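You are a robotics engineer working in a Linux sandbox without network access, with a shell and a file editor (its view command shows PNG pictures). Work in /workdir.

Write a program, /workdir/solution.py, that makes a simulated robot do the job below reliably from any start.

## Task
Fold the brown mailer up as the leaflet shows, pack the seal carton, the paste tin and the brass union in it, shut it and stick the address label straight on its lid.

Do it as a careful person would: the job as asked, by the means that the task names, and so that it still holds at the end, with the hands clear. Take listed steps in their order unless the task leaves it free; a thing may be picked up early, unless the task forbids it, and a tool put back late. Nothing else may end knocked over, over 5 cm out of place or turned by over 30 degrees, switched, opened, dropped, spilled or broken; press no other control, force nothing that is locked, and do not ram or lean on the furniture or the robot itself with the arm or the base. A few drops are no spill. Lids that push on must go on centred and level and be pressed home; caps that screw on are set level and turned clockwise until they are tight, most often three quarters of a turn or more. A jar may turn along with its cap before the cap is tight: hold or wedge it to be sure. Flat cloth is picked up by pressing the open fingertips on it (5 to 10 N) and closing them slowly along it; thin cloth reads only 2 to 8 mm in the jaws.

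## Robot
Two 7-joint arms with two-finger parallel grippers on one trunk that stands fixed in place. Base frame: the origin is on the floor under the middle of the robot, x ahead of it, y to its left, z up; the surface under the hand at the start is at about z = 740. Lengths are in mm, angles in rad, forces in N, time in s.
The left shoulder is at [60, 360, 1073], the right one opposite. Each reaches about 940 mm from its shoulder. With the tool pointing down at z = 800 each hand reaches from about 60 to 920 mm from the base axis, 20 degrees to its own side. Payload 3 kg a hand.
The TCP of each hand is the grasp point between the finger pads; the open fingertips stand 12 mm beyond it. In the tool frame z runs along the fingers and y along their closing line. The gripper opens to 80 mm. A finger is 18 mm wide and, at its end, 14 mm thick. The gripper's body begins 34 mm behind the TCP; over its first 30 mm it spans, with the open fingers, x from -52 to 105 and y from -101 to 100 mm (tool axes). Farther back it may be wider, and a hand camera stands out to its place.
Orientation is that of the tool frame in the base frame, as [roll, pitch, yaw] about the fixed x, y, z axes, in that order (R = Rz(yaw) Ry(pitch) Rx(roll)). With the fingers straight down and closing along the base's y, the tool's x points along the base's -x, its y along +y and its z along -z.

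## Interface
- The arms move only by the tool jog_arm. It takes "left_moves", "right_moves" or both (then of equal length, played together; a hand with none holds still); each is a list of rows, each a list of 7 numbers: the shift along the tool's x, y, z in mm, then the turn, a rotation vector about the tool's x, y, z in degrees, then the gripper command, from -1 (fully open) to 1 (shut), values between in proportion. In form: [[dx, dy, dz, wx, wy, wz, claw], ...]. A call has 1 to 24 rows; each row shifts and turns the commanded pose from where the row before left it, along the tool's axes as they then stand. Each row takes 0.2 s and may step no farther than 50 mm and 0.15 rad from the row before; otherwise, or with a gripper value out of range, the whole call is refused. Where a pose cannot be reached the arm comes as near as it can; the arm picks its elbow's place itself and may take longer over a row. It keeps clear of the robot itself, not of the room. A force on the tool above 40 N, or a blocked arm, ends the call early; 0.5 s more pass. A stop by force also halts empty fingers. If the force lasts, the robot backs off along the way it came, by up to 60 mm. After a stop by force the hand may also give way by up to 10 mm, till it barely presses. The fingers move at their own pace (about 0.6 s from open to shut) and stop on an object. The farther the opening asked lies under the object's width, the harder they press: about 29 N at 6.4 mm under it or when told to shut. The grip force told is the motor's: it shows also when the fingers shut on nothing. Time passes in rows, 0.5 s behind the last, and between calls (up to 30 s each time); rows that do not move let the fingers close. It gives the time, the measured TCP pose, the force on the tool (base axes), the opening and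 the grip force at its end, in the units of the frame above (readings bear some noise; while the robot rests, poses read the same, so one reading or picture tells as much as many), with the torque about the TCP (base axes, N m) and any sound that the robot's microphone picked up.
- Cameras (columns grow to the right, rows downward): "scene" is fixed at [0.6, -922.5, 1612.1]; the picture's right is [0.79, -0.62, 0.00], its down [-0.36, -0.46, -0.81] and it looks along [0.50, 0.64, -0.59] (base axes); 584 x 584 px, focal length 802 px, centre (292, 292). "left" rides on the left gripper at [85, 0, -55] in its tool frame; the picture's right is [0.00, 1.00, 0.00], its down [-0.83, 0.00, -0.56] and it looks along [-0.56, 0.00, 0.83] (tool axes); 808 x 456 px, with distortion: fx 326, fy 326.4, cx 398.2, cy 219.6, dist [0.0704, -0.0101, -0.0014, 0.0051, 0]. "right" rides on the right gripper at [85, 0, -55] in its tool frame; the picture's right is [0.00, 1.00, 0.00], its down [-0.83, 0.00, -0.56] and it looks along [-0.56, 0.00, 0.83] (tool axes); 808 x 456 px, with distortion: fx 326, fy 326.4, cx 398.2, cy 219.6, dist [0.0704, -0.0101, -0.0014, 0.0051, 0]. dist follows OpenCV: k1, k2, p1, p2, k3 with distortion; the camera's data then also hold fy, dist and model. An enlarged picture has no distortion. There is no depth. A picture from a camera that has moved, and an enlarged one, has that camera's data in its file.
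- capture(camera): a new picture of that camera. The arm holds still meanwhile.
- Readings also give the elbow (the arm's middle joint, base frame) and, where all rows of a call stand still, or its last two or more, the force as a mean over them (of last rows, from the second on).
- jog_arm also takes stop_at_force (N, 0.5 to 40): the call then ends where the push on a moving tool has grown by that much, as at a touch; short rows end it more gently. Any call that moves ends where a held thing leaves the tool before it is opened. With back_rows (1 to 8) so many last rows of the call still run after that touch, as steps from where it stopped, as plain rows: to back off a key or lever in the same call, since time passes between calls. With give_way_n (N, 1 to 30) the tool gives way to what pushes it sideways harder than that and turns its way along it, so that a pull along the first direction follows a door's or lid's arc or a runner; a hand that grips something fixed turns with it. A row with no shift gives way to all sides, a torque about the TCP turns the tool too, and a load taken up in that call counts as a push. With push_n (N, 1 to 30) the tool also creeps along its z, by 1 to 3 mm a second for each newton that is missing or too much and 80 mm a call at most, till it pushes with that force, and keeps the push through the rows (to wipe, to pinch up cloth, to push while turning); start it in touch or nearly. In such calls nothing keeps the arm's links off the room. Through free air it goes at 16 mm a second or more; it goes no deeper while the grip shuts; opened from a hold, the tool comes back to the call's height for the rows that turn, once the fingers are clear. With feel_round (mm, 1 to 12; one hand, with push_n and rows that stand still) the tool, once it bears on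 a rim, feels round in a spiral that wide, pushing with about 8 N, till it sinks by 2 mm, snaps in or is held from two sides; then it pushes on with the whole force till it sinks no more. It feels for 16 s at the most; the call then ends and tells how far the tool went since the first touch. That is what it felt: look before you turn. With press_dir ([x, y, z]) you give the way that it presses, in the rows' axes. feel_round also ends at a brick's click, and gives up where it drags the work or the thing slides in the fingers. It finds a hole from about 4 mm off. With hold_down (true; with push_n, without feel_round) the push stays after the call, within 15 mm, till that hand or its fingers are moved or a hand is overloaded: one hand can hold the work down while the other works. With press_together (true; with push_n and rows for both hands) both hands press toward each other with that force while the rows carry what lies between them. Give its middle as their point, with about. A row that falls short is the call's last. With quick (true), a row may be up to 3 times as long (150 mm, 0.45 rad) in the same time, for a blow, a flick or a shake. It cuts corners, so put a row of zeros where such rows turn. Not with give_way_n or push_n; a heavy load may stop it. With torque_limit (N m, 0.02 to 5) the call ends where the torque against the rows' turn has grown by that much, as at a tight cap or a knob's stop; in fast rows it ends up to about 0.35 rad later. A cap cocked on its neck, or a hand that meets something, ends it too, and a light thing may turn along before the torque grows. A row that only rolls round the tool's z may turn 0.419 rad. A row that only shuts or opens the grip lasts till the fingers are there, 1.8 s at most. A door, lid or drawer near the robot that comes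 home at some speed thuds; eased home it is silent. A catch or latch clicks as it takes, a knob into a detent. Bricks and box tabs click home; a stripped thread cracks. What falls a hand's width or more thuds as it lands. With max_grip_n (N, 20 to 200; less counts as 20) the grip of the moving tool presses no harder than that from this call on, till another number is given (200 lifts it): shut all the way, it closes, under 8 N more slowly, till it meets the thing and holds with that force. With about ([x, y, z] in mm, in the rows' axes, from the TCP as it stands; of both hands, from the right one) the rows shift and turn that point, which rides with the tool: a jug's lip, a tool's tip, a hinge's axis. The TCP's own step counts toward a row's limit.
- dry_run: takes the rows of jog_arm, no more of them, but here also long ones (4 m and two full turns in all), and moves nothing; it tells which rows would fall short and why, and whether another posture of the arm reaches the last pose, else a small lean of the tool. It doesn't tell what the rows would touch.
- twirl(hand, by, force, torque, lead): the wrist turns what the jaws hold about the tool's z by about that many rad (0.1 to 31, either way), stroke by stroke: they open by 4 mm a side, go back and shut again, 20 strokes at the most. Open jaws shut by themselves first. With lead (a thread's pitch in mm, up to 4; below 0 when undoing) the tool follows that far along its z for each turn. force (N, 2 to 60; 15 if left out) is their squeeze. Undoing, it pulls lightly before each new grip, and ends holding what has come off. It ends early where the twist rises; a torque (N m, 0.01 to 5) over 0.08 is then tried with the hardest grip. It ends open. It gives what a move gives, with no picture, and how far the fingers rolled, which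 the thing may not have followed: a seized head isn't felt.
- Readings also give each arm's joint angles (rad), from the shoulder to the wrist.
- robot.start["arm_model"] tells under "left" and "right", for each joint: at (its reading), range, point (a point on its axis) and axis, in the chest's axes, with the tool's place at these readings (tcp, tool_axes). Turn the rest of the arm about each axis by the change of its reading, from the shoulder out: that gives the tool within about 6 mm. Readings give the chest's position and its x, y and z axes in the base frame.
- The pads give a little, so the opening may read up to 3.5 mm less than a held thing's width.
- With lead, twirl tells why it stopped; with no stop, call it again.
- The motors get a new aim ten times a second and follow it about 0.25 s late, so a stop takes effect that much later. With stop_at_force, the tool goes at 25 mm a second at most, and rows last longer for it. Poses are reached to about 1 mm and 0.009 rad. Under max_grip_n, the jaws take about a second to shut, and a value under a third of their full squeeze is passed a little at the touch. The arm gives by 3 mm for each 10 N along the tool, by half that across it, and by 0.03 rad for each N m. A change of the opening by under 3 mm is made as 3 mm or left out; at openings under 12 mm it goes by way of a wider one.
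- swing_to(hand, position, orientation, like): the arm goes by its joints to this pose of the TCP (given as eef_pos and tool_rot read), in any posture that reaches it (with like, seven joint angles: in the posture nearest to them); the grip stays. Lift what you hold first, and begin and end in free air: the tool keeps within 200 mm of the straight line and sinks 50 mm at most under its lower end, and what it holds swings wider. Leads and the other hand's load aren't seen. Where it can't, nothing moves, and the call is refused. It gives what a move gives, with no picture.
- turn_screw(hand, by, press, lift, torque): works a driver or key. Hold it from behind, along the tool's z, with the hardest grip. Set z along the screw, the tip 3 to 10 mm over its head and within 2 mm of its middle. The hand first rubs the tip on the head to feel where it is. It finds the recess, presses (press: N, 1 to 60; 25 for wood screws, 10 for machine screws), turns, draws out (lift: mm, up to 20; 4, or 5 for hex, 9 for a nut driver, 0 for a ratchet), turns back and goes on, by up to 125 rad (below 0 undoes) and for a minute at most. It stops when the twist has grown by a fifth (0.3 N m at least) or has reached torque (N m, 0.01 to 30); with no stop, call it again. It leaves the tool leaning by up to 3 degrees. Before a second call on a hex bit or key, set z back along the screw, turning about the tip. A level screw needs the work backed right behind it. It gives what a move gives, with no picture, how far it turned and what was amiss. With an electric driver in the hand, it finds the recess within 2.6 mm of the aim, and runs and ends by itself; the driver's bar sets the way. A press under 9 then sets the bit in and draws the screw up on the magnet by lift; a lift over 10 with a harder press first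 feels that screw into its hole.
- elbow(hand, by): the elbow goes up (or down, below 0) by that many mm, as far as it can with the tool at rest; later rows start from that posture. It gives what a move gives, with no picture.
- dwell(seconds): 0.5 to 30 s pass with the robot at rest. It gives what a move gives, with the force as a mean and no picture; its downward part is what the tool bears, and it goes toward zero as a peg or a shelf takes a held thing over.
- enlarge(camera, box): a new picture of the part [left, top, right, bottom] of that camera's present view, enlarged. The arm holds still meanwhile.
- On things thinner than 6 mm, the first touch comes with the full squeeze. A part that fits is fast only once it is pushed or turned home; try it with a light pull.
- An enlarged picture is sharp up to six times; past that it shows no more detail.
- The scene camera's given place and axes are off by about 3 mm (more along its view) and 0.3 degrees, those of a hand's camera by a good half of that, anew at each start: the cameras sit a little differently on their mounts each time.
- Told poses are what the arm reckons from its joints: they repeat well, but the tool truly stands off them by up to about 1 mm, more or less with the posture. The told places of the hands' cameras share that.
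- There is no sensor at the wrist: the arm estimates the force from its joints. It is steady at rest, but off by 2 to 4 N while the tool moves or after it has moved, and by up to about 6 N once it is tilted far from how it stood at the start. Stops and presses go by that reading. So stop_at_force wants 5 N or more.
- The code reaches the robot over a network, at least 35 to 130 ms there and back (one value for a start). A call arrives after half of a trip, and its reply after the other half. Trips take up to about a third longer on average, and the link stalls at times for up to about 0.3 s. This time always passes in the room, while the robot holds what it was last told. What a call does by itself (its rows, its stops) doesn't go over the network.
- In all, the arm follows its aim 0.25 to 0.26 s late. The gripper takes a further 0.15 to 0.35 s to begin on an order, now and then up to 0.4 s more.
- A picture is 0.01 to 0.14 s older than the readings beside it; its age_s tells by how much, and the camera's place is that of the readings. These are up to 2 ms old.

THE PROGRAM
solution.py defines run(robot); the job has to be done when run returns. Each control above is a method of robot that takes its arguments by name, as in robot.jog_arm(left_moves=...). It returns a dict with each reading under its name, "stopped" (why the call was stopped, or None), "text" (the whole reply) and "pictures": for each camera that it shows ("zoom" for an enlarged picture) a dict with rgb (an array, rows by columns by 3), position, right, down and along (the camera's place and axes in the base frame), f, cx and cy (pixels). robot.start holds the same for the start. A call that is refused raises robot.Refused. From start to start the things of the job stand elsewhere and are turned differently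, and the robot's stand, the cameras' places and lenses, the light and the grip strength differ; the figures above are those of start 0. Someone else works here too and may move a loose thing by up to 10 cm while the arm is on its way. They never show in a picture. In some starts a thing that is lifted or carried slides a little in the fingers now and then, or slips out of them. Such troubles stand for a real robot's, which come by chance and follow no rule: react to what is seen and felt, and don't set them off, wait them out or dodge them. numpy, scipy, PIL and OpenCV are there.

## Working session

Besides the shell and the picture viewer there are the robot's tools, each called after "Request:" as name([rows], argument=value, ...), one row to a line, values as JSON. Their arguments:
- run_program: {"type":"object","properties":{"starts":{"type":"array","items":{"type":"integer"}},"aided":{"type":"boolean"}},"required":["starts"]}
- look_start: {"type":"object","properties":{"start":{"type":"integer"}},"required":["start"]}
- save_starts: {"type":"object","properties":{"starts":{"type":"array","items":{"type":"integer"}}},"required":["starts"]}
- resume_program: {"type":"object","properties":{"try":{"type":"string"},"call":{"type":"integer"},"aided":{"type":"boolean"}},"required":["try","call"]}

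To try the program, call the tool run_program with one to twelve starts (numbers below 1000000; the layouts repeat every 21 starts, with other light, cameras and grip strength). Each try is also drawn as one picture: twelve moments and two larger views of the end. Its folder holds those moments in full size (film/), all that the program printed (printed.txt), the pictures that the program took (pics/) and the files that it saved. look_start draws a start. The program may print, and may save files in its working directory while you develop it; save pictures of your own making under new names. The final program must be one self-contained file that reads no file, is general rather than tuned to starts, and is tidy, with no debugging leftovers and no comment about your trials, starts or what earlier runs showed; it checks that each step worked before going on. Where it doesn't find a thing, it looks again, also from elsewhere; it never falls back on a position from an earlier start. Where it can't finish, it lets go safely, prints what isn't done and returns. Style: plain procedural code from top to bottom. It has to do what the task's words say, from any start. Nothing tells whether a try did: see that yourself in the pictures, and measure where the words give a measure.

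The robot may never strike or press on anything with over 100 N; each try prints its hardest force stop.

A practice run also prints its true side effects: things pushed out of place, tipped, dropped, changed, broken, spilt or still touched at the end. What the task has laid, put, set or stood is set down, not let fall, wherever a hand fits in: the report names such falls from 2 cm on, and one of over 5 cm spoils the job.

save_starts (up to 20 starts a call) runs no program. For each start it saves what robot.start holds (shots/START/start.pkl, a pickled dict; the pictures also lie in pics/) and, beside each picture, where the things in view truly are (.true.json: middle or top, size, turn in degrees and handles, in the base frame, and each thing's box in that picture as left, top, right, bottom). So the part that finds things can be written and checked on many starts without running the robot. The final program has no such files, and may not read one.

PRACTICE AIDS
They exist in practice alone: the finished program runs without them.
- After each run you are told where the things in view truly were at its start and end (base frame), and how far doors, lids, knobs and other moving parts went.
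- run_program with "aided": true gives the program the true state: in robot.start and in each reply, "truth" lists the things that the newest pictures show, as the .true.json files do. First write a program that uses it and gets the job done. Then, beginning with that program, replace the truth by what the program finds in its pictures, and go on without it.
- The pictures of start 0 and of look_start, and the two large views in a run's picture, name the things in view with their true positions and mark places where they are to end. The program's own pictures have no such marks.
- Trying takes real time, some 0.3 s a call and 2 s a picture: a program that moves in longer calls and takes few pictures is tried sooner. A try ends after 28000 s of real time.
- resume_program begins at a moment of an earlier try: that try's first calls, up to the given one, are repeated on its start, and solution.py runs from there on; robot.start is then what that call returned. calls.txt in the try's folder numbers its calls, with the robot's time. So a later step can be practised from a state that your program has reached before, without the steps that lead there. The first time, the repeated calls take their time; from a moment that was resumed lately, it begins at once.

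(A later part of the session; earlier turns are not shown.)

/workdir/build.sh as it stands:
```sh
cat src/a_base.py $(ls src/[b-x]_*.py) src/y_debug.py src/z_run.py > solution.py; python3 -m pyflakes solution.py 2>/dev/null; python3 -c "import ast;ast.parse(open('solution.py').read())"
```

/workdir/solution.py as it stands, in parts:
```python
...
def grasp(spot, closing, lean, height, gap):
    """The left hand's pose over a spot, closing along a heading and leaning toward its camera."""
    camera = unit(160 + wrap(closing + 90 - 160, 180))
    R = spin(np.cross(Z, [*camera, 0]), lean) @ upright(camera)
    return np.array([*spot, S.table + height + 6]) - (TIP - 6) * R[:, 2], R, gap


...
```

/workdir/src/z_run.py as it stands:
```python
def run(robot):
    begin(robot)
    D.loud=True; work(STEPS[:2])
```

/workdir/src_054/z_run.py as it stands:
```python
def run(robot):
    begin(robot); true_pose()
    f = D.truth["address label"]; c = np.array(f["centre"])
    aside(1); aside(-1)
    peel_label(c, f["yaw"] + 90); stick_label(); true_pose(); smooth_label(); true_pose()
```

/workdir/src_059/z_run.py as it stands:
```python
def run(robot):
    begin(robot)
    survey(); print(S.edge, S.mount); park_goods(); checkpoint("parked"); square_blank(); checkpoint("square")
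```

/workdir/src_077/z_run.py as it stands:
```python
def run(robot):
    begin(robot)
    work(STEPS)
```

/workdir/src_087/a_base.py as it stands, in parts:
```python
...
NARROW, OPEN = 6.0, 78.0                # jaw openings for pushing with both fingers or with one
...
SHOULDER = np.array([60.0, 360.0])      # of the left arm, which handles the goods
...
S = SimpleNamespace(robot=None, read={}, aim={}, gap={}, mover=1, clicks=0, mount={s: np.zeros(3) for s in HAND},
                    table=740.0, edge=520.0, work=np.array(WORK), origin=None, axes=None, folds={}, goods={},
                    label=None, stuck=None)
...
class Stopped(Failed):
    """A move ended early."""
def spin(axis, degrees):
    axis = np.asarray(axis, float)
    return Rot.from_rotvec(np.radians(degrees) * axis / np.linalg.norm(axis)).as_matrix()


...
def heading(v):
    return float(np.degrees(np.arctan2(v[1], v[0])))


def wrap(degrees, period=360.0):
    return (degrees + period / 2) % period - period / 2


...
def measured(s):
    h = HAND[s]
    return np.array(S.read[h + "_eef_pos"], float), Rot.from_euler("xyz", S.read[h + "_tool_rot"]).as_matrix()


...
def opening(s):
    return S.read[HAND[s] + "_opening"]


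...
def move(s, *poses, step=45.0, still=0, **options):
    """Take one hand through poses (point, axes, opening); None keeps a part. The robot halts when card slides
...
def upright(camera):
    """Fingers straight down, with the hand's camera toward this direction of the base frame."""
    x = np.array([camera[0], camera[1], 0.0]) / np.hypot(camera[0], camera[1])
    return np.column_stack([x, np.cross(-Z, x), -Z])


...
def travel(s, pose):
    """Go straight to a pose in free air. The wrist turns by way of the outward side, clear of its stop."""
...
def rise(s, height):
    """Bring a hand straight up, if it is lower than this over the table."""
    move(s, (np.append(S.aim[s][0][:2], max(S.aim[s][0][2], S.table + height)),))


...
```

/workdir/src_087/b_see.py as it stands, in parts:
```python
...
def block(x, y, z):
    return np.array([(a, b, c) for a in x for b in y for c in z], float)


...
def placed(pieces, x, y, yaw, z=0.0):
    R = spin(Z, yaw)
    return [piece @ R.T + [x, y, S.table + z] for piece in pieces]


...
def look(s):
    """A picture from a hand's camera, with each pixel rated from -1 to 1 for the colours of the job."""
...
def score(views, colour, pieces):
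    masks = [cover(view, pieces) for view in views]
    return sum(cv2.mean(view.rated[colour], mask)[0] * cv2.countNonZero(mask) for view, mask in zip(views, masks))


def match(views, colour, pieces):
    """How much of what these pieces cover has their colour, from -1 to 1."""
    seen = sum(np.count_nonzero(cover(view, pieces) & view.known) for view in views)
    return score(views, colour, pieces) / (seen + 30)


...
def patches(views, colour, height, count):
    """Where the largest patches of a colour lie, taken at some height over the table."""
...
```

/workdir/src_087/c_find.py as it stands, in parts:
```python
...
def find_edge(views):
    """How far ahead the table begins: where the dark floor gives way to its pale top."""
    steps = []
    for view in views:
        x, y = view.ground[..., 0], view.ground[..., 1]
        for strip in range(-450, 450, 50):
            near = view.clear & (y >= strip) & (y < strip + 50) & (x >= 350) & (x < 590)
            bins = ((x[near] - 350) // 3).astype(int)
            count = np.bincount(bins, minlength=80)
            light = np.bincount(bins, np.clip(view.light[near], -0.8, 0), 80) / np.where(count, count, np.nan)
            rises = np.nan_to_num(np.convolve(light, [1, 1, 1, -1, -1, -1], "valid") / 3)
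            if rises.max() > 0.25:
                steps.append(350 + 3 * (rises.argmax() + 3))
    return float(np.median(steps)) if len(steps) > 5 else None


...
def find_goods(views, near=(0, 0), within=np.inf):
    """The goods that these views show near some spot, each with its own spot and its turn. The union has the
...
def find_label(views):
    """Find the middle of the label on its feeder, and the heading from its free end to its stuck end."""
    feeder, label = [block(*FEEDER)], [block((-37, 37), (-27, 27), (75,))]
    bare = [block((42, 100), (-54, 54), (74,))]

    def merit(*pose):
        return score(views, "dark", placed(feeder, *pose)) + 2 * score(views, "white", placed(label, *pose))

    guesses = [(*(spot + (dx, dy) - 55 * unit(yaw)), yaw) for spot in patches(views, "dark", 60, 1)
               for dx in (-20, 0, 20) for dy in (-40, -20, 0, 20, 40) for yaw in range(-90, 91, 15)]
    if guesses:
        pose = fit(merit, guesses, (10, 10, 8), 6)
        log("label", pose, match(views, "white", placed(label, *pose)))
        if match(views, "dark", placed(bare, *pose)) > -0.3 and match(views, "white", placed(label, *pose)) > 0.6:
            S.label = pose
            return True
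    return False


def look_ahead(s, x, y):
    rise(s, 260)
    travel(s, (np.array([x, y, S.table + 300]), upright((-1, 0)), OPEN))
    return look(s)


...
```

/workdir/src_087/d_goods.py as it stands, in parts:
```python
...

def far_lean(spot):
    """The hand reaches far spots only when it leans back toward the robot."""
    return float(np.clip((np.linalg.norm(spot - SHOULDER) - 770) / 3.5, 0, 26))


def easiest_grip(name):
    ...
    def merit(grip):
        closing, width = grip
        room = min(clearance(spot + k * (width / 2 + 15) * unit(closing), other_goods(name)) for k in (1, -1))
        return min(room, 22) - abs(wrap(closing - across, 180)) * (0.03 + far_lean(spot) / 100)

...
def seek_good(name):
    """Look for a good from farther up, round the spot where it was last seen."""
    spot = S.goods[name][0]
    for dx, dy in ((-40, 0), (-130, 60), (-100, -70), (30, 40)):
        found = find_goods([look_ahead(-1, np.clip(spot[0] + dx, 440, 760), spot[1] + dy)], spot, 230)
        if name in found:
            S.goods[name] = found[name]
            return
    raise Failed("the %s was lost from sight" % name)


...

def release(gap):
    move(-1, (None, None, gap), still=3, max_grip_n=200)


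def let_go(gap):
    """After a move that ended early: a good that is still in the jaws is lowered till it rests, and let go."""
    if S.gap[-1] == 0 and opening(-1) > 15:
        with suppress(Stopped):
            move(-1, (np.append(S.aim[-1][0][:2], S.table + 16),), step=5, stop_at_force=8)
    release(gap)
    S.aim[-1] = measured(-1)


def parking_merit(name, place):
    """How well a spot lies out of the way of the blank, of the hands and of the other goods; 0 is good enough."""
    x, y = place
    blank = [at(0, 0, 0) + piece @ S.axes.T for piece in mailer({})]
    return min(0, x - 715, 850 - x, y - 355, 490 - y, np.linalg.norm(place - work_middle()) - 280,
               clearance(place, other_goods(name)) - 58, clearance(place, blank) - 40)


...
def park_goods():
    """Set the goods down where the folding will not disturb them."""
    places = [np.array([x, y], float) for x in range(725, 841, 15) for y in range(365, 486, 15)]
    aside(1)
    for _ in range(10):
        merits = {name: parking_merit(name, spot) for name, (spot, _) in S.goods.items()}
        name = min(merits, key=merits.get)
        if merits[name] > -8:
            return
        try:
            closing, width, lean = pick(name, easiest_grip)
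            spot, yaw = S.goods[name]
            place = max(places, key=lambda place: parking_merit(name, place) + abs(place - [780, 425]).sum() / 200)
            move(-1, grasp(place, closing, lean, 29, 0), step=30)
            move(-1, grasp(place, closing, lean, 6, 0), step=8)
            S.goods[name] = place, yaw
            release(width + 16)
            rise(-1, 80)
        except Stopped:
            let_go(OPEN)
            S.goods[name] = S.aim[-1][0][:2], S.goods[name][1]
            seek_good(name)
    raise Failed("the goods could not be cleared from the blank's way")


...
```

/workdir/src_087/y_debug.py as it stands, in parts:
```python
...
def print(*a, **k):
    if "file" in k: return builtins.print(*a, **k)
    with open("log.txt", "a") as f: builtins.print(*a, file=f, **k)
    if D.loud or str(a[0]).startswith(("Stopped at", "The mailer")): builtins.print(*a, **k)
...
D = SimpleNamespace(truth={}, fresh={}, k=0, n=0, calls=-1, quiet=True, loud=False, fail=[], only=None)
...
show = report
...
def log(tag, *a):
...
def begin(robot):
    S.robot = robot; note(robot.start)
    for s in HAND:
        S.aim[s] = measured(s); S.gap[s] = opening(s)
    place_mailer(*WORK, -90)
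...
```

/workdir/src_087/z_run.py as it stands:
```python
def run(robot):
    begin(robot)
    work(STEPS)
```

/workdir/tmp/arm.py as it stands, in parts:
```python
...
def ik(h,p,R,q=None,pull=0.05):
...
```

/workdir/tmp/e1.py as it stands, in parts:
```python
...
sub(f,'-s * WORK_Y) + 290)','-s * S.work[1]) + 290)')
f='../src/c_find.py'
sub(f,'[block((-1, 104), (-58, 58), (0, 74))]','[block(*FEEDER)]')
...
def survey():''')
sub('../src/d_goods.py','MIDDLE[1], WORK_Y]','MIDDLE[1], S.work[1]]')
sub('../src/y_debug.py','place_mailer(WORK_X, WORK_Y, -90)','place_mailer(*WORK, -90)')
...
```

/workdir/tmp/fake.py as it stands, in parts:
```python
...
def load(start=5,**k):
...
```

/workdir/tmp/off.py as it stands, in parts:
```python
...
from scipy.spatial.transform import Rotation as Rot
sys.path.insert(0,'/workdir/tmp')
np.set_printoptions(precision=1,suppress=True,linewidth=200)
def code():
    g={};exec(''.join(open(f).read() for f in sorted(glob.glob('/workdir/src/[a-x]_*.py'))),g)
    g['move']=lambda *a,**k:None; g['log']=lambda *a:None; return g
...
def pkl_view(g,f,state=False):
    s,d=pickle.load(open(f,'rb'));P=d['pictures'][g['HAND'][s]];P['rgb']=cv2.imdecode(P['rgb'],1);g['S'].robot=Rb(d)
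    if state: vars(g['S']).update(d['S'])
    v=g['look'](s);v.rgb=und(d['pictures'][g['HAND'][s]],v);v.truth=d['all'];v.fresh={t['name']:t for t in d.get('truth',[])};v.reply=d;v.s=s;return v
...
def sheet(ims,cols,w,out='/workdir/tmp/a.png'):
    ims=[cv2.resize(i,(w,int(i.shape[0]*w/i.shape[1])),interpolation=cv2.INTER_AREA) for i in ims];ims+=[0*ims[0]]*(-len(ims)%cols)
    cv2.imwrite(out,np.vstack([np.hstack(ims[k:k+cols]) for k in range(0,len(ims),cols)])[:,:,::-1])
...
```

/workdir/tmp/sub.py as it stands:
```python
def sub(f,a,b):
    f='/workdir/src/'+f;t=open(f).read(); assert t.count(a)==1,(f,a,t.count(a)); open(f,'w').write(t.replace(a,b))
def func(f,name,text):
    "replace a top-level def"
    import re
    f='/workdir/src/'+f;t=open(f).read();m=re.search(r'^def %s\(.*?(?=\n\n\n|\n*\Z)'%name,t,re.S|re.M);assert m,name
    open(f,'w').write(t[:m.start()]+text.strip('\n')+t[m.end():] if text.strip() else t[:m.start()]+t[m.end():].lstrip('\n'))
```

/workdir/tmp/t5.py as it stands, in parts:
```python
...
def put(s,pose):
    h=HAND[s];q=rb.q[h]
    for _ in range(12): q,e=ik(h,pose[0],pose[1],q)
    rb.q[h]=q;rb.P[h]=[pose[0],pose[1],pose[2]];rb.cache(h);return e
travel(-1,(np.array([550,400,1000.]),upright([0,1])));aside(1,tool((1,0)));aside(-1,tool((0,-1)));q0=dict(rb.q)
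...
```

```bash
cd /workdir; cat tmp/arm.py | head -60; cat src/e_square.py; python3 - <<'E'
import glob,json
for d in sorted(glob.glob('shots/*'),key=lambda s:int(s.split('/')[-1]) if s.split('/')[-1].isdigit() else 0):
    T={}
    for f in glob.glob(d+'/**/*.true.json',recursive=True):
        j=json.load(open(f)); 
        for t in (j if isinstance(j,list) else j.get('things',j.get('truth',[]))): T[t['name']]=t
    print(d,[(n[:5],[round(v) for v in T[n]['centre'][:2]]) for n in ('seal carton','paste tin','brass union','address label','brown mailer') if n in T])
E
```

```text
import sys;sys.path.insert(0,'/workdir/dev')
from lib0 import *
DH=[(0,333,0),(0,0,-90),(0,316,90),(82.5,0,90),(-82.5,384,-90),(0,0,90),(88,0,90)]
LO=np.array([-2.862,-1.728,-2.862,-3.037,-2.862,0.0175,-2.862]);HI=np.array([2.862,1.728,2.862,-0.105,2.862,3.717,2.862])
MI=np.diag([1.,-1,1])
def frames(q):
    T=np.eye(4);T[:3,3]=[60,-360,740];out=[]
    for (a,d,al),t in zip(DH,q):
        ca,sa,c,s=np.cos(np.radians(al)),np.sin(np.radians(al)),np.cos(t),np.sin(t)
        T=T@np.array([[c,-s,0,a],[s*ca,c*ca,-sa,-sa*d],[s*sa,c*sa,ca,ca*d],[0,0,0,1]]);out.append(T)
    E=np.eye(4);E[:3,:3]=Rz(135);E[2,3]=207
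    return out+[T@E]
def std(j): return np.array([j[0],j[1],j[2],-j[3],j[4],np.pi-j[5],j[6]+np.pi/4])
Q0=std([0.1,0.1,0.07,2.1,0,0.9,0.15])
def ik(h,p,R,q=None,pull=0.05):
    if h=='left': p=MI@p;R=MI@R@MI
    if q is None:
        q=Q0.copy();az=np.arctan2(p[1]+360,p[0]-60);q[0]=az
        yw=(np.arctan2(R[1,0],R[0,0])-np.pi-az+2.1)%(2*np.pi)-2.1;q[6]=np.pi/4-yw
    q=q.copy()
    for i in range(120):
        F=frames(q);T=F[-1];e=np.r_[(p-T[:3,3])/300,Rot.from_matrix(R@T[:3,:3].T).as_rotvec()]
        J=np.array([np.r_[np.cross(f[:3,2],T[:3,3]-f[:3,3])/300,f[:3,2]] for f in F[:7]]).T
        Ji=J.T@np.linalg.inv(J@J.T+1e-3*np.eye(6));d=Ji@e+(np.eye(7)-np.linalg.pinv(J)@J)@((Q0-q)*[1,1,1,1,1,1,0]*pull*(i<100))
        q=np.clip(q+d*min(1,0.3/max(1e-9,abs(d).max())),LO,HI)
        if i>30 and abs(d).max()<1e-3: break
    return q,np.linalg.norm(e[:3])*300+np.linalg.norm(e[3:])*57
SP={2:[(0,0,-100,60),(0,0,-60,55),(80,60,0,55),(80,20,0,55)],3:[(0,0,20,55),(0,0,60,55),(-80,95,0,60),(-80,60,0,55)],
4:[(0,55,0,60),(0,75,0,56),(0,0,-220,60),(0,50,-180,52),(10,80,-140,25),(10,85,-110,25),(10,90,-80,25),(10,95,-50,25),(-10,80,-140,25),(-10,85,-110,25),(-10,90,-80,25),(-10,95,-50,25)],
5:[(0,0,0,52),(44,0,0,48),(80,35,0,48),(88,-10,0,48)],6:[(0,0,70,46),(20,40,80,25),(40,20,80,25),(40,60,85,22),(60,40,85,22)]}
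def spheres(h,q):
    F=frames(q);S_=np.array([np.r_[(F[k]@[*s[:3],1])[:3],s[3]] for k,v in SP.items() for s in v])
    if h=='left': S_[:,1]*=-1
    return S_
def boxes(op):
    o=op/2
    return [((-20,-102,-105),(20,102,-34)),((-53,-16,-80),(-32,16,-44)),((80,-14,-80),(108,14,-50)),((25,-6,-95),(85,6,-72)),
            ((-9,o,-6),(9,o+14.3,12.3)),((-9,-o-14.3,-6),(9,-o,12.3)),((-10,o+7,-34),(10,o+25,-6)),((-10,-o-25,-34),(10,-o-7,-6))]
def hpts(p,R,op,step=8,which=None):
    P=[]
    for i,(a,b) in enumerate(boxes(op)):
        if which is not None and i not in which: continue
        g=np.stack(np.meshgrid(*[np.linspace(x,y,int((y-x)/step)+2) for x,y in zip(a,b)]),-1).reshape(-1,3)
        P.append(g[((g==a)|(g==b)).any(1)])
    return np.vstack(P)@R.T+p
def hdist(X,p,R,op,which=None):
    L=(X-p)@R;d=np.full(len(X),1e9)
    for i,(a,b) in enumerate(boxes(op)):
        if which is not None and i not in which: continue
        e=np.maximum(np.array(a)-L,L-np.array(b));d=np.minimum(d,np.linalg.norm(np.maximum(e,0),axis=1)+np.minimum(e.max(1),0))
    return d
def clear(L,Rr,qs=None):
    (ql,el),(qr,er)=ik('left',*L[:2],qs and qs[0]),ik('right',*Rr[:2],qs and qs[1])
    a,b=spheres('left',ql),spheres('right',qr)
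    ll=(np.linalg.norm(a[:,None,:3]-b[None,:,:3],axis=2)-a[:,None,3]-b[None,:,3]).min()
    hl=min((hdist(a[:,:3],*Rr)-a[:,3]).min(),(hdist(b[:,:3],*L)-b[:,3]).min())
    hh=hdist(hpts(*L),*Rr).min()
    low=min((a[:,2]-a[:,3]).min(),(b[:,2]-b[:,3]).min(),hpts(*L,which=(0,1,2))[:,2].min(),hpts(*Rr,which=(0,1,2))[:,2].min())-740
    lim=min(np.minimum(q-LO,HI-q).min() for q in(ql,qr))
    return dict(link=round(ll),handlink=round(hl),hand=round(hh),low=round(low),err=round(max(el,er),1),lim=round(lim,2))


# ---------------------------------------------------------------- laying the blank square at the table's edge

# Edges at which a finger turns the blank anticlockwise, each as a point and the way it is pushed.
PUSHES = (((195, -49.5), (0, 1)), ((-195, 49.5), (0, -1)), ((77, 235), (-1, 0)), ((131, 174), (-1, 0)),
          ((-139.5, -77), (1, 0)), ((100, -110), (0, 1)))


def touch(s, pose, newtons, hold=False):
    """Come down to a pose that is a little above a surface, and press on that surface."""
    rise(s, 130)
    travel(s, drawn_back(pose, 110))
    move(s, drawn_back(pose, 12))
    move(s, pose, step=6)
    press(s, newtons, hold)


def slide_blank(shift):
    """Drag the blank under two fingertips. They slip on it by about a third."""
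    aside(-1)
    R = spin(Y, -14) @ upright((-1, 0))
    touch(1, (at(*MIDDLE) + 9 * Z - TIP * R[:, 2], R, OPEN), 10)
    way = shift * min(1.45, 190 / np.linalg.norm(shift))
    move(1, (S.aim[1][0] + [*way, 0],), step=6, push_n=10)
    back_off(1, 120)
    aside(1)


def turn_blank(degrees):
    """Pin the blank's middle with the right hand and push one of its edges round with the left."""
    way, middle = np.sign(degrees), at(*MIDDLE)
    first, last = -2.0, np.degrees(np.arccos((S.edge + 28 - middle[0]) / 200))

    def stroke(push):
        """How far a push can go, between the right arm's place and the table's edge, and how handy it lies."""
        direction = heading(at(way * push[0][0], push[0][1], 0) - middle)
        room = (last - direction if way > 0 else direction - first) * (first <= direction <= last)
        return min(room, abs(degrees)), -abs(direction - 75)

    push = max(PUSHES, key=stroke)
    (x, y), (dx, dy) = push
    ahead = S.axes @ [way * dx, dy, 0]
    R = spin(np.cross(Z, ahead), 12) @ upright(way * np.cross(ahead, Z))
    contact = at(way * x, y, 10) - (NARROW / 2 + THICK) * ahead - TIP * R[:, 2]
    aside(-1)
    pin = spin(X, 24) @ upright((0, -1))
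    touch(1, (middle + 10 * Z - TIP * pin[:, 2], pin, NARROW), 9, hold=True)
    touch(-1, (contact - 8 * ahead, R, NARROW), 6)
    contact[2] = measured(-1)[0][2] + 0.4
    back_off(-1, 6)
    move(-1, (contact - 8 * ahead, R), step=1.5)
    turns = [spin(Z, way * a) for a in np.linspace(0, stroke(push)[0] + 2, 2 + int(stroke(push)[0] / 4))]
    move(-1, *[(middle + T @ (contact - middle), T @ R) for T in turns], step=8)
    move(-1, (S.aim[-1][0] - 5 * turns[-1] @ ahead + 6 * Z,), step=4)
    back_off(-1, 120)
    aside(-1)
    back_off(1, 120)
    aside(1)


def square_blank():
    for _ in range(14):
        inspect()
        shift, turn = work_middle() - at(*MIDDLE)[:2], wrap(-90 - heading(S.axes[:, 0]))
        try:
            if not (-35 if abs(turn) > 3.5 else -8) < shift[0] < 8 or abs(shift[1]) > 15:
                slide_blank(shift)
            elif abs(turn) > 3.5:
                turn_blank(turn)
            else:
                return
        except Stopped:
            free_hands()
    raise Failed("the blank could not be laid square at the table's edge")
shots/0 [('seal ', [514, 244]), ('paste', [788, 240]), ('brass', [579, 282]), ('addre', [790, -362]), ('brown', [615, 38])]
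shots/1 [('seal ', [830, 342]), ('paste', [818, 235]), ('brass', [522, 363]), ('addre', [656, -317]), ('brown', [624, -5])]
shots/2 [('seal ', [621, 336]), ('paste', [796, 202]), ('brass', [553, 252]), ('addre', [634, -366]), ('brown', [644, -85])]
shots/3 [('seal ', [654, 337]), ('paste', [854, 174]), ('brass', [805, 246]), ('addre', [738, -307]), ('brown', [544, 76])]
shots/4 [('seal ', [591, 224]), ('paste', [848, 158]), ('brass', [697, 221]), ('addre', [741, -365]), ('brown', [558, -22])]
shots/5 [('seal ', [861, 227]), ('paste', [662, 410]), ('brass', [528, 280]), ('addre', [795, -230]), ('brown', [568, 37])]
shots/6 [('seal ', [722, 277]), ('paste', [542, 326]), ('brass', [726, 365]), ('addre', [741, -244]), ('brown', [571, 86])]
shots/7 [('seal ', [867, 460]), ('paste', [779, 384]), ('brass', [673, 457]), ('addre', [736, -248]), ('brown', [628, 177])]
shots/8 [('seal ', [700, 271]), ('paste', [815, 213]), ('brass', [708, 135]), ('addre', [595, -380]), ('brown', [638, -94])]
shots/9 [('seal ', [759, 226]), ('paste', [865, 26]), ('brass', [829, 189]), ('addre', [689, -318]), ('brown', [595, 60])]
shots/10 [('seal ', [654, 296]), ('paste', [814, 349]), ('brass', [809, 215]), ('addre', [630, -331]), ('brown', [561, 15])]
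shots/11 [('seal ', [580, 430]), ('paste', [858, 345]), ('brass', [614, 277]), ('addre', [760, -157]), ('brown', [538, 94])]
shots/12 [('seal ', [495, 158]), ('paste', [661, 274]), ('brass', [754, 260]), ('addre', [735, -439]), ('brown', [631, -132])]
shots/13 [('seal ', [810, 275]), ('paste', [509, 318]), ('brass', [890, 224]), ('addre', [566, -267]), ('brown', [652, 29])]
shots/14 [('seal ', [866, 254]), ('paste', [820, 133]), ('brass', [622, 185]), ('addre', [736, -372]), ('brown', [542, -2])]
shots/15 [('seal ', [858, 158]), ('paste', [510, 237]), ('brass', [712, 218]), ('addre', [592, -377]), ('brown', [652, -99])]
shots/16 [('seal ', [735, 274]), ('paste', [915, 228]), ('brass', [623, 350]), ('addre', [636, -330]), ('brown', [594, -58])]
shots/17 [('seal ', [753, 340]), ('paste', [834, 309]), ('brass', [673, 473]), ('addre', [809, -101]), ('brown', [591, 129])]
shots/18 [('seal ', [827, 259]), ('paste', [876, 86]), ('brass', [797, 135]), ('addre', [776, -385]), ('brown', [580, -98])]
shots/19 [('seal ', [650, 234]), ('paste', [785, 165]), ('brass', [723, 255]), ('addre', [727, -305]), ('brown', [598, -63])]
shots/20 [('seal ', [824, 215]), ('paste', [721, 334]), ('brass', [708, 478]), ('addre', [604, -299]), ('brown', [628, 85])]
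shots/21 [('seal ', [514, 244]), ('paste', [788, 240]), ('brass', [579, 282]), ('addre', [790, -362]), ('brown', [615, 38])]
shots/22 [('seal ', [830, 342]), ('paste', [818, 235]), ('brass', [522, 363]), ('addre', [656, -317]), ('brown', [624, -5])]
shots/23 [('seal ', [621, 336]), ('paste', [796, 202]), ('brass', [552, 252]), ('addre', [634, -366]), ('brown', [644, -85])]
```

```bash
cd /workdir; tail -22 runs/088_start1026/calls.txt; echo; tail -30 runs/088_start1023/calls.txt; grep -h "out of reach\|reach" runs/*/log.txt | head -12
```

```text
53 58.1 s jog_arm
54 58.9 s jog_arm
55 62.0 s jog_arm
56 62.8 s jog_arm
57 62.9 s capture
58 64.1 s jog_arm
59 65.5 s jog_arm
60 66.8 s jog_arm
61 68.4 s jog_arm
62 69.2 s jog_arm
63 69.3 s capture
64 71.2 s jog_arm
65 72.6 s jog_arm
66 73.9 s jog_arm
67 74.6 s jog_arm
68 78.2 s jog_arm
69 79.0 s jog_arm
70 79.7 s jog_arm
71 80.5 s jog_arm
72 81.3 s jog_arm
73 82.1 s jog_arm
74 82.8 s jog_arm

621 993.4 s jog_arm
622 995.0 s jog_arm
623 996.7 s jog_arm
624 998.3 s jog_arm
625 999.3 s jog_arm
626 1002.4 s jog_arm
627 1003.1 s jog_arm
628 1003.2 s capture
629 1004.5 s jog_arm
630 1005.2 s jog_arm
631 1006.0 s jog_arm
632 1006.1 s capture
633 1007.5 s jog_arm
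634 1009.9 s jog_arm
635 1011.8 s swing_to
636 1014.5 s jog_arm
637 1015.3 s jog_arm
638 1015.4 s capture
639 1016.5 s jog_arm
640 1017.9 s jog_arm
641 1020.0 s jog_arm
642 1020.8 s jog_arm
643 1021.6 s jog_arm
644 1024.1 s jog_arm
645 1024.9 s jog_arm
646 1025.7 s jog_arm
647 1026.5 s jog_arm
648 1027.2 s jog_arm
649 1028.0 s jog_arm
650 1028.8 s jog_arm
```

```bash
cd /workdir; cat > tmp/t11.py <<'E'
from off import *
from arm import ik
g=code();S=g['S']
unit=g['unit']
for az in (-25,0,10):
  for off in (0,30,60):
    row=[]
    for lean in (0,10,20,26,32,38,44):
        best=0
        for d in range(740,1010,10):
            spot=g['SHOULDER']+d*unit(az)
            e=max(ik('left',*g['grasp'](spot,az+90+off,lean,h,0)[:2])[1] for h in (5,70))
            if e<1.5: best=d
            else: break
        row.append(best)
    print(az,off,row)
for z in (190,300):
    best=0
    for d in range(700,900,10):
        if ik('left',np.array([*(g['SHOULDER']+d*unit(-20)),740+z]),g['upright']((-1,0)))[1]<1.5: best=d
    print(z,best)
E
cd tmp; time python3 t11.py
```

```text
-25 0 [800, 830, 860, 870, 880, 890, 890]
-25 30 [800, 820, 850, 860, 870, 880, 880]
-25 60 [800, 810, 820, 830, 840, 840, 840]
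0 0 [800, 830, 860, 870, 880, 890, 890]
0 30 [800, 820, 850, 860, 870, 880, 880]
0 60 [800, 810, 820, 830, 840, 840, 840]
10 0 [800, 830, 860, 870, 880, 890, 890]
10 30 [800, 820, 850, 860, 870, 880, 880]
10 60 [800, 780, 760, 740, 0, 0, 0]
190 800
300 780
real	0m19.629s
user	0m19.772s
sys	0m0.036s
```

```bash
cd /workdir; ls runs/088_start1026/pics | grep png; ls runs/088_start1023/pics | grep png | tail -8; cat > tmp/pm.py <<'E'
import sys;sys.path.insert(0,'/workdir/tmp')
from off import *
ims=[]
for f in sys.argv[1:]:
    im=cv2.imread(f)[:,:,::-1].copy(); cv2.putText(im,f.split('/')[-1],(10,30),0,0.9,(255,0,0),2); ims.append(cv2.resize(im,(808,456)))
sheet(ims,3,500)
E

```

```text
000_left.png
000_right.png
000_scene.png
004_right.png
009_left.png
013_right.png
018_left.png
020_right.png
022_left.png
027_right.png
031_left.png
037_left.png
048_left.png
067_left.png
075_left.png
613_left.png
619_left.png
644_left.png
656_left.png
670_left.png
685_left.png
689_left.png
695_left.png
```

```bash
cd /workdir; a=runs/088_start1026/pics; b=runs/088_start1023/pics; python3 tmp/pm.py $a/031_left.png $a/037_left.png $a/048_left.png $a/067_left.png $a/075_left.png $b/656_left.png $b/670_left.png $b/685_left.png $b/689_left.png $b/695_left.png; for f in $a/067_left $a/075_left $b/685_left $b/689_left $b/695_left; do python3 -c "
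import json,sys;j=json.load(open('$f.json'));print({k:j[k] for k in ('position','along')})"; done
```

```text
{'position': [767.1, 54.0, 835.1], 'along': [0.7969, -0.346, -0.4953]}
{'position': [673.9, 8.5, 1094.3], 'along': [0.565, -0.0008, -0.8251]}
{'position': [502.6, 254.7, 992.5], 'along': [-0.0017, -0.562, -0.8271]}
{'position': [502.6, 279.4, 992.3], 'along': [-0.0016, -0.5619, -0.8272]}
{'position': [881.1, 487.5, 865.7], 'along': [-0.1935, -0.6336, -0.749]}
```

View /workdir/tmp/a.png

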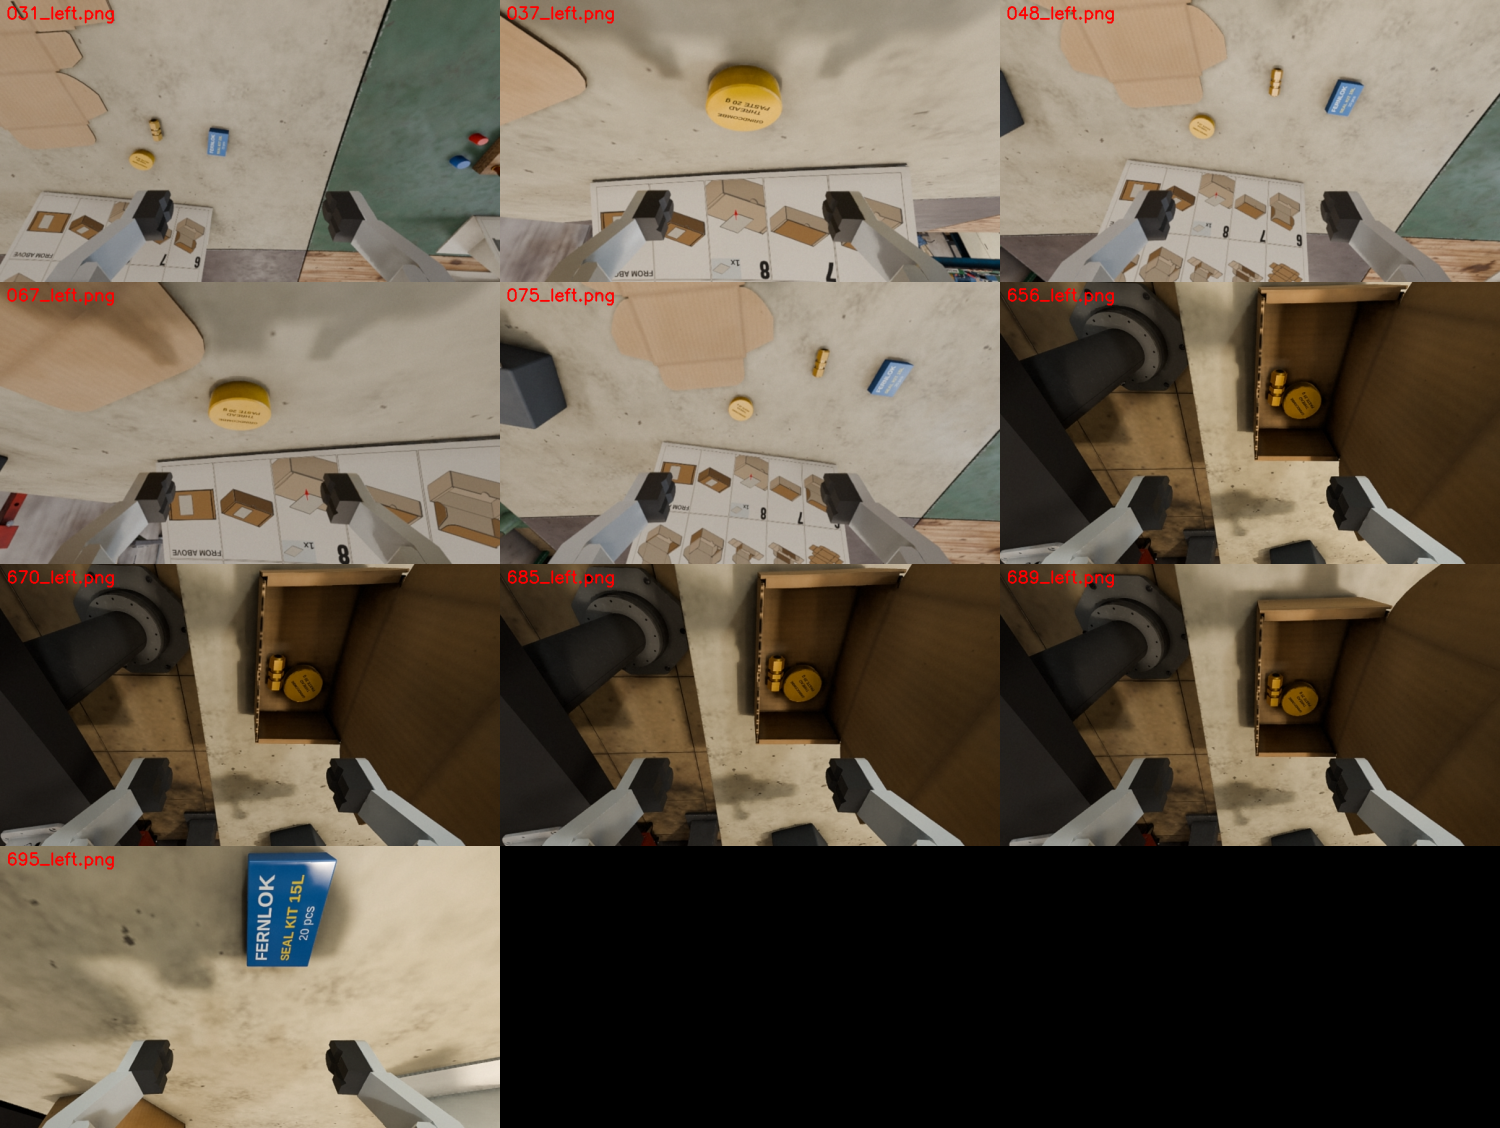

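```bash
cd /workdir; cat > tmp/body.py <<'E'
begin(robot); D.loud=True
for az in (-24,):
  for lean in (26,38,50,60):
    for h in (5,20):
      p0=grasp(SHOULDER+780*unit(az),az+90,lean,150,OPEN)
      travel(-1,p0)
      best=None
      for d in range(850,961,5):
        q,Q,_=grasp(SHOULDER+d*unit(az),az+90,lean,h,OPEN)
        a,A=S.aim[-1]
        r=robot.dry_run(left_moves=[[*(A.T@(q-a)).tolist(),0,0,0,-1]])
        if d==850 and h==5 and lean==26: print(r["text"][:400])
        if "short" in r["text"] and "no row" not in r["text"].lower(): print(lean,h,d,r["text"][:300]); break
E
python3 - <<'P'
import textwrap
open('/workdir/src/z_run.py','w').write('def run(robot):\n'+textwrap.indent(open('/workdir/tmp/body.py').read(),'    '))
P
sh build.sh
```

```text
(no output)
```

Request:
run_program(starts=[18], aided=true)

```text
start 18: the program ran to its end; ended at 12 s after 85 calls; force stops 0; side effects: none; picture: runs/090_start18/film.png
truly, at the start (base frame, mm): brown mailer middle [580.0, -98.0, 741.0], turned -85.0 degrees; seal carton middle [827.0, 259.0, 748.0], turned 171.0 degrees; brown mailer inside top [584.0, -97.0, 743.0], turned -85.0 degrees; paste tin middle [876.0, 86.0, 748.0], turned -126.0 degrees; brass union middle [797.0, 135.0, 748.0], turned -3.0 degrees; address label middle [776.0, -385.0, 815.0], turned -104.0 degrees; brown mailer right inner wall middle [597.0, -283.0, 741.0], turned to 0.0 degrees (shut 90.0, open 0.0); brown mailer right wall top middle [594.0, -252.0, 741.0], turned to 0.0 degrees (shut 90.0, open 0.0); brown mailer right outer wall middle [591.0, -220.0, 741.0], turned to -0.0 degrees (shut 90.0, open 0.0); brown mailer right front ear middle [510.0, -218.0, 741.0], turned to -0.0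 degrees (shut 90.0, open 0.0); brown mailer right back ear middle [671.0, -203.0, 741.0], turned to 0.0 degrees (shut 90.0, open 0.0); brown mailer front wall middle [498.0, -105.0, 741.0], turned to 0.0 degrees (shut 90.0, open 0.0); brown mailer back wall middle [662.0, -90.0, 741.0], turned to -0.0 degrees (shut 90.0, open 0.0); brown mailer right lid wing middle [753.0, -185.0, 741.0], turned to 0.0 degrees (shut 90.0, open 0.0); label feeder middle [820.0, -396.0, 777.0], turned -104.0 degrees; brown mailer left inner wall middle [562.0, 88.0, 741.0], turned to 0.0 degrees (shut 90.0, open 0.0)
truly, at the end (base frame, mm): brown mailer middle [580.0, -98.0, 741.0], turned -85.0 degrees; seal carton middle [827.0, 259.0, 748.0], turned 171.0 degrees; brown mailer inside top [584.0, -97.0, 743.0], turned -85.0 degrees; paste tin middle [876.0, 86.0, 748.0], turned -126.0 degrees; brass union middle [797.0, 135.0, 748.0], turned -3.0 degrees; address label middle [776.0, -385.0, 815.0], turned -104.0 degrees; brown mailer left lid wing middle [734.0, 20.0, 741.0], turned to 0.0 degrees (shut 90.0, open 0.0); brown mailer left back ear middle [650.0, 23.0, 741.0], turned to 0.0 degrees (shut 90.0, open 0.0); brown mailer lid middle [743.0, -82.0, 741.0], turned to -0.0 degrees (shut 90.0, open 0.0); brown mailer tuck flap middle [820.0, -75.0, 741.0], turned to -0.0 degrees (shut 90.0, open 0.0); brown mailer back wall middle [662.0, -90.0, 741.0], turned to -0.0 degrees (shut 90.0, open 0.0); brown mailer right inner wall middle [597.0, -283.0, 741.0], turned to 0.0 degrees (shut 90.0, open 0.0); brown mailer right wall top middle [594.0, -252.0, 741.0], turned to 0.0 degrees (shut 90.0, open 0.0); brown mailer right outer wall middle [591.0, -220.0, 741.0], turned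 to -0.0 degrees (shut 90.0, open 0.0); brown mailer right front ear middle [510.0, -218.0, 741.0], turned to -0.0 degrees (shut 90.0, open 0.0); brown mailer left outer wall middle [568.0, 24.0, 741.0], turned to -0.0 degrees (shut 90.0, open 0.0)
truly, parts that move: brown mailer right inner wall turns from 90 (shut) to 0 (open) degrees: 0 at the start, 0 to 0 on the way, 0 at the end; brown mailer right wall top turns from 90 (shut) to 0 (open) degrees: 0 at the start, 0 to 0 on the way, 0 at the end; brown mailer right outer wall turns from 90 (shut) to 0 (open) degrees: -0 at the start, -0 to -0 on the way, -0 at the end; brown mailer right front ear turns from 90 (shut) to 0 (open) degrees: -0 at the start, -0 to -0 on the way, -0 at the end; brown mailer right back ear turns from 90 (shut) to 0 (open) degrees: 0 at the start, 0 to 0 on the way, 0 at the end; brown mailer front wall turns from 90 (shut) to 0 (open) degrees: 0 at the start, 0 to 0 on the way, 0 at the end; brown mailer back wall turns from 90 (shut) to 0 (open) degrees: -0 at the start, -0 to -0 on the way, -0 at the end; brown mailer right lid wing turns from 90 (shut) to 0 (open) degrees: 0 at the start, 0 to 0 on the way, 0 at the end
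every row is in reach
26 5 875 left hand would fall short: row 1 (row 1: the arm is stretched; short by 4.0 mm and 0.0 rad; no clear posture reaches the last pose from here)
26 20 880 left hand would fall short: row 1 (row 1: the arm is stretched; short by 6.0 mm and 0.0 rad; no clear posture reaches the last pose from here)
38 5 895 left hand would fall short: row 1 (row 1: the arm is stretched; short by 7.0 mm and 0.0 rad; no clear posture reaches the last pose from here)
38 20 900 left hand would fall short: row 1 (row 1: the arm is stretched; short by 7.0 mm and 0.0 rad; no clear posture reaches the last pose from here)
50 5 900 left hand would fall short: row 1 (row 1: joint 2 at its end (1 is at the shoulder); short by 7.0 mm and 0.0 rad; no clear posture reaches the last pose from here)
50 20 905 left hand would fall short: row 1 (row 1: the arm is stretched; short by 6.0 mm and 0.0 rad; no clear posture reaches the last pose from here)
60 5 890 left hand would fall short: row 1 (row 1: joint 2 at its end (1 is at the shoulder); short by 4.0 mm and 0.0 rad; no clear posture reaches the last pose from here)
60 20 900 left hand would fall short: row 1 (row 1: joint 2 at its end (1 is at the shoulder); short by 7.0 mm and 0.0 rad; no clear posture reaches the last pose from here)
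```

```bash
cd /workdir; cat tmp/sub.py; cat > tmp/e2.py <<'E'
from sub import *
func('d_goods.py','far_lean','''def far_lean(spot, closing):
    """How far the hand has to lean back, square to its closing line, to reach a spot."""
    way = spot - SHOULDER
    return max(np.linalg.norm(way) - 785, 0) / (2.7 * abs(np.sin(np.radians(closing - heading(way)))) + 0.01)


def within(spot, reach):
    """The spot, or the nearest one that lies no farther than this from the left shoulder."""
    return SHOULDER + (spot - SHOULDER) * min(1, reach / np.linalg.norm(spot - SHOULDER))
''')
sub('d_goods.py','''        return min(room, 22) - abs(wrap(closing - across, 180)) * (0.03 + far_lean(spot) / 100)''',
'''        return min(room, 22) - 0.03 * abs(wrap(closing - across, 180)) - 0.3 * min(far_lean(spot, closing), 40)''')
sub('d_goods.py','''    for dx, dy in ((-40, 0), (-130, 60), (-100, -70), (30, 40)):
        found = find_goods([look_ahead(-1, np.clip(spot[0] + dx, 440, 760), spot[1] + dy)], spot, 230)
''','''    for shift in ((-40, 0), (-130, 60), (-100, -70), (30, 40)):
        x, y = within(within(spot, 800) + shift, 740)
        found = find_goods([look_ahead(-1, max(x, 440), y)], spot, 230)
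''')
func('d_goods.py','pick','''def draw_nearer(name):
    """Press the fingertips on a good that lies too far off for a grip, and draw it toward the shoulder."""
    def over(reach, height, gap):
        spot = within(S.goods[name][0], reach)
        out = unit(heading(spot - SHOULDER))
        return np.array([*spot, S.table + height]), spin(np.cross([*out, 0], Z), 45) @ upright(out), gap

    rise(-1, 150)
    travel(-1, over(750, 170, OPEN))
    move(-1, over(870, 110, OPEN))
    found = find_goods([look(-1)], S.goods[name][0], 180)
    if name in found:
        S.goods[name] = found[name]
        reach = min(np.linalg.norm(S.goods[name][0] - SHOULDER) - 6, 888)
        move(-1, over(reach, 60, NARROW), over(reach, 35, NARROW), step=15)
        down = dict(push_n=8, press_dir=(-S.aim[-1][1].T @ Z).tolist())
        move(-1, still=10, **down)
        show("pressed")
        move(-1, over(min(reach - 30, 760), 35, NARROW), step=6, **down)
        S.aim[-1] = measured(-1)
        rise(-1, 150)
    seek_good(name)


def pick(name, grip, lean=0.0):
    """Look at a good from close by and take it off the table. Gives the closing heading, the width and the lean."""
    for _ in range(6):
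        spot = S.goods[name][0]
        closing, width = grip(name)
        leaning = max(lean, far_lean(spot, closing))
        if leaning > 19:
            draw_nearer(name)
            continue
        travel(-1, grasp(spot, closing, leaning, 70, OPEN))
        found = find_goods([look(-1)], spot, 180)
        if name not in found:
            seek_good(name)
            continue
        S.goods[name] = found[name]
        if np.linalg.norm(found[name][0] - spot) < 10 and abs(wrap(grip(name)[0] - closing, 180)) < 20:
            spot, closing = found[name][0], grip(name)[0]
            travel(-1, grasp(spot, closing, leaning, 30, width + 16))
            move(-1, grasp(spot, closing, leaning, 5, None), step=5, stop_at_force=10)
            move(-1, (None, None, 0), still=7, max_grip_n=20)
            log("grip", name, width, opening(-1))
            if not width - 5 < opening(-1) < width + 4:
                raise Stopped("the %s is not in the jaws" % name)
            move(-1, grasp(spot, closing, leaning, 29, None), step=12)
            return closing, width, leaning
    raise Stopped("the %s did not stay where it was seen" % name)
''')
sub('d_goods.py','''    release(gap)
    S.aim[-1] = measured(-1)''','''    with suppress(Stopped):
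        release(gap)
    S.aim[-1] = measured(-1)''')
sub('d_goods.py','x - 715, 850 - x,','x - 715, 838 - x,')
sub('d_goods.py','range(725, 841, 15)','range(725, 831, 15)')
sub('d_goods.py','''        merits = {name: parking_merit(name, spot) for name, (spot, _) in S.goods.items()}
        name = min(merits, key=merits.get)
        if merits[name] > -8:
            return
''','''        names = [name for name, (spot, _) in S.goods.items() if parking_merit(name, spot) < -8]
        if not names:
            return
        name = min(names, key=lambda name: np.linalg.norm(S.goods[name][0] - SHOULDER))
''')
sub('d_goods.py','''    for _ in range(10):
        names''','''    for _ in range(12):
        names''')
sub('c_find.py','''for spot in patches(views, "dark", 60, 1)''','''for spot in patches(views, "dark", 60, 2)''')
sub('c_find.py','''    bare = [block((42, 100), (-54, 54), (74,))]
''','''    for view in views:
        view.rated["dark"][view.rated["blue"] > 0.5] = -1
''')
sub('c_find.py','''if match(views, "dark", placed(bare, *pose)) > -0.3 and''','''if score(views, "dark", placed(feeder, *pose)) > 1800 and''')
E
cd tmp; python3 e2.py; cd ..; cat > tmp/v18.py <<'E'
from off import *
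import os,multiprocessing as mp
def one(run):
    g=code();S=g['S'];P=g['placed'];B=g['block'];out=[]
    st,truth,calls,k=pickle.load(open(f'{run}/cp_survey.pkl','rb'))
    for key in ('edge','mount'): setattr(S,key,st[key])
    sets=[[f'{run}/v{j:03d}.pkl' for j in range(5,n+1)] for n in range(6,k+1,2)]
    for f in sorted(glob.glob(run+'/v*.pkl'))[k:]:
        s,d=pickle.load(open(f,'rb'))
        if s==1 and abs(d['right_eef_pos'][2]-930)<3 and np.linalg.norm(d['right_eef_pos'][:2]-st['label'][:2])<60: sets.append([f])
    for fs in sets:
        V=[pkl_view(g,f) for f in fs];rec=[];g['log']=lambda *a: rec.append(a)
        ok=g['find_label'](V);pose=rec[-1][1]; t=truth.get('address label')
        e=np.array(pose)-[*t['centre'][:2],t['yaw']+90];e[2]=g['wrap'](e[2])
        F=P([B(*g['FEEDER'])],*pose)
        out.append('%d:%s %s %.0f'%(len(fs),ok,e,g['score'](V,'dark',F)))
    return os.path.basename(run)+' '+' | '.join(out)
runs=[os.path.dirname(f) for f in sorted(glob.glob('/workdir/runs/*/cp_survey.pkl'))]
with mp.Pool(2) as p:
    for r in p.imap(one,runs): print(r)
E
cd tmp; python3 v18.py
```

```text
def sub(f,a,b):
    f='/workdir/src/'+f;t=open(f).read(); assert t.count(a)==1,(f,a,t.count(a)); open(f,'w').write(t.replace(a,b))
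def func(f,name,text):
    "replace a top-level def"
    import re
    f='/workdir/src/'+f;t=open(f).read();m=re.search(r'^def %s\(.*?(?=\n\n\n|\n*\Z)'%name,t,re.S|re.M);assert m,name
    open(f,'w').write(t[:m.start()]+text.strip('\n')+t[m.end():] if text.strip() else t[:m.start()]+t[m.end():].lstrip('\n'))
078_start0 2:False [-3.1 -2.  -0.8] 3832 | 4:True [-0.  -0.6 -0.8] 8042
078_start12 2:False [-293.5  872.4  138.9] -2478
078_start13 2:True [ 0.8 -0.2 -0.3] 5949
078_start17 2:True [-0.9  1.2  0.3] 2504
078_start7 2:True [ 1.6 -1.1  0.5] 9186
080_start0 2:False [-3.3 -1.7 -0.9] 3782 | 4:True [ 0.4 -0.8 -0.6] 7958
080_start12 2:False [-313.6  790.4  158.1] 0 | 1:True [ 0.1 -0.6 -0.1] 7160
080_start13 2:True [ 1.1 -0.2 -0.2] 5898
080_start17 2:True [-0.6  1.2  0.1] 2479 | 1:True [0.6 1.2 0.3] 2876
080_start7 2:True [ 0.9 -0.7  0.5] 9249 | 1:True [ 0.9 -0.5  0.1] 7542
083_start1 2:True [-0.7  0.3  0.4] 3290 | 1:True [0.4 0.3 0.4] 7101
083_start13 2:True [ 1.  -0.2 -0.1] 5922 | 1:True [ 0.5 -0.1 -0.3] 7066
083_start2 2:True [-0.8 -2.   0.9] 4359 | 1:True [0.4 0.  0.6] 7182
083_start3 2:True [-1.7  0.2 -0.2] 8068
083_start4 2:False [-5.7 -1.2 -2.1] 4264 | 4:True [-2.7 -1.5  0.7] 12142 | 1:True [-0.7 -0.5  0.5] 8419
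083_start6 2:True [-0.9  0.4  0.7] 10217 | 1:True [0.4 0.7 0.2] 6440
087_start10 2:True [-0.2 -1.7 -0.7] 2222 | 1:True [-0.7 -0.5 -0.8] 6705
087_start11 2:True [-0.5  1.  -0.1] 7009 | 1:True [-0.4  0.1  0.5] 6480
087_start3 2:True [-1.7  0.3 -0.4] 8064 | 1:True [0.3 0.6 0.5] 6489
087_start5 2:True [-2.9  0.5  1.1] 5805 | 1:True [-0.6  1.  -0.1] 7133
087_start8 2:True [-1.5 -1.   1.8] 5470 | 1:True [-0.  -0.4  0.6] 7106
087_start9 2:True [0.5 0.2 0.4] 7695 | 4:True [ 0.2 -0.4  0. ] 16263 | 1:True [-0.7 -0.3  0.6] 7871
089_start1020 2:False [-313.5  794.1  158.3] -27
```

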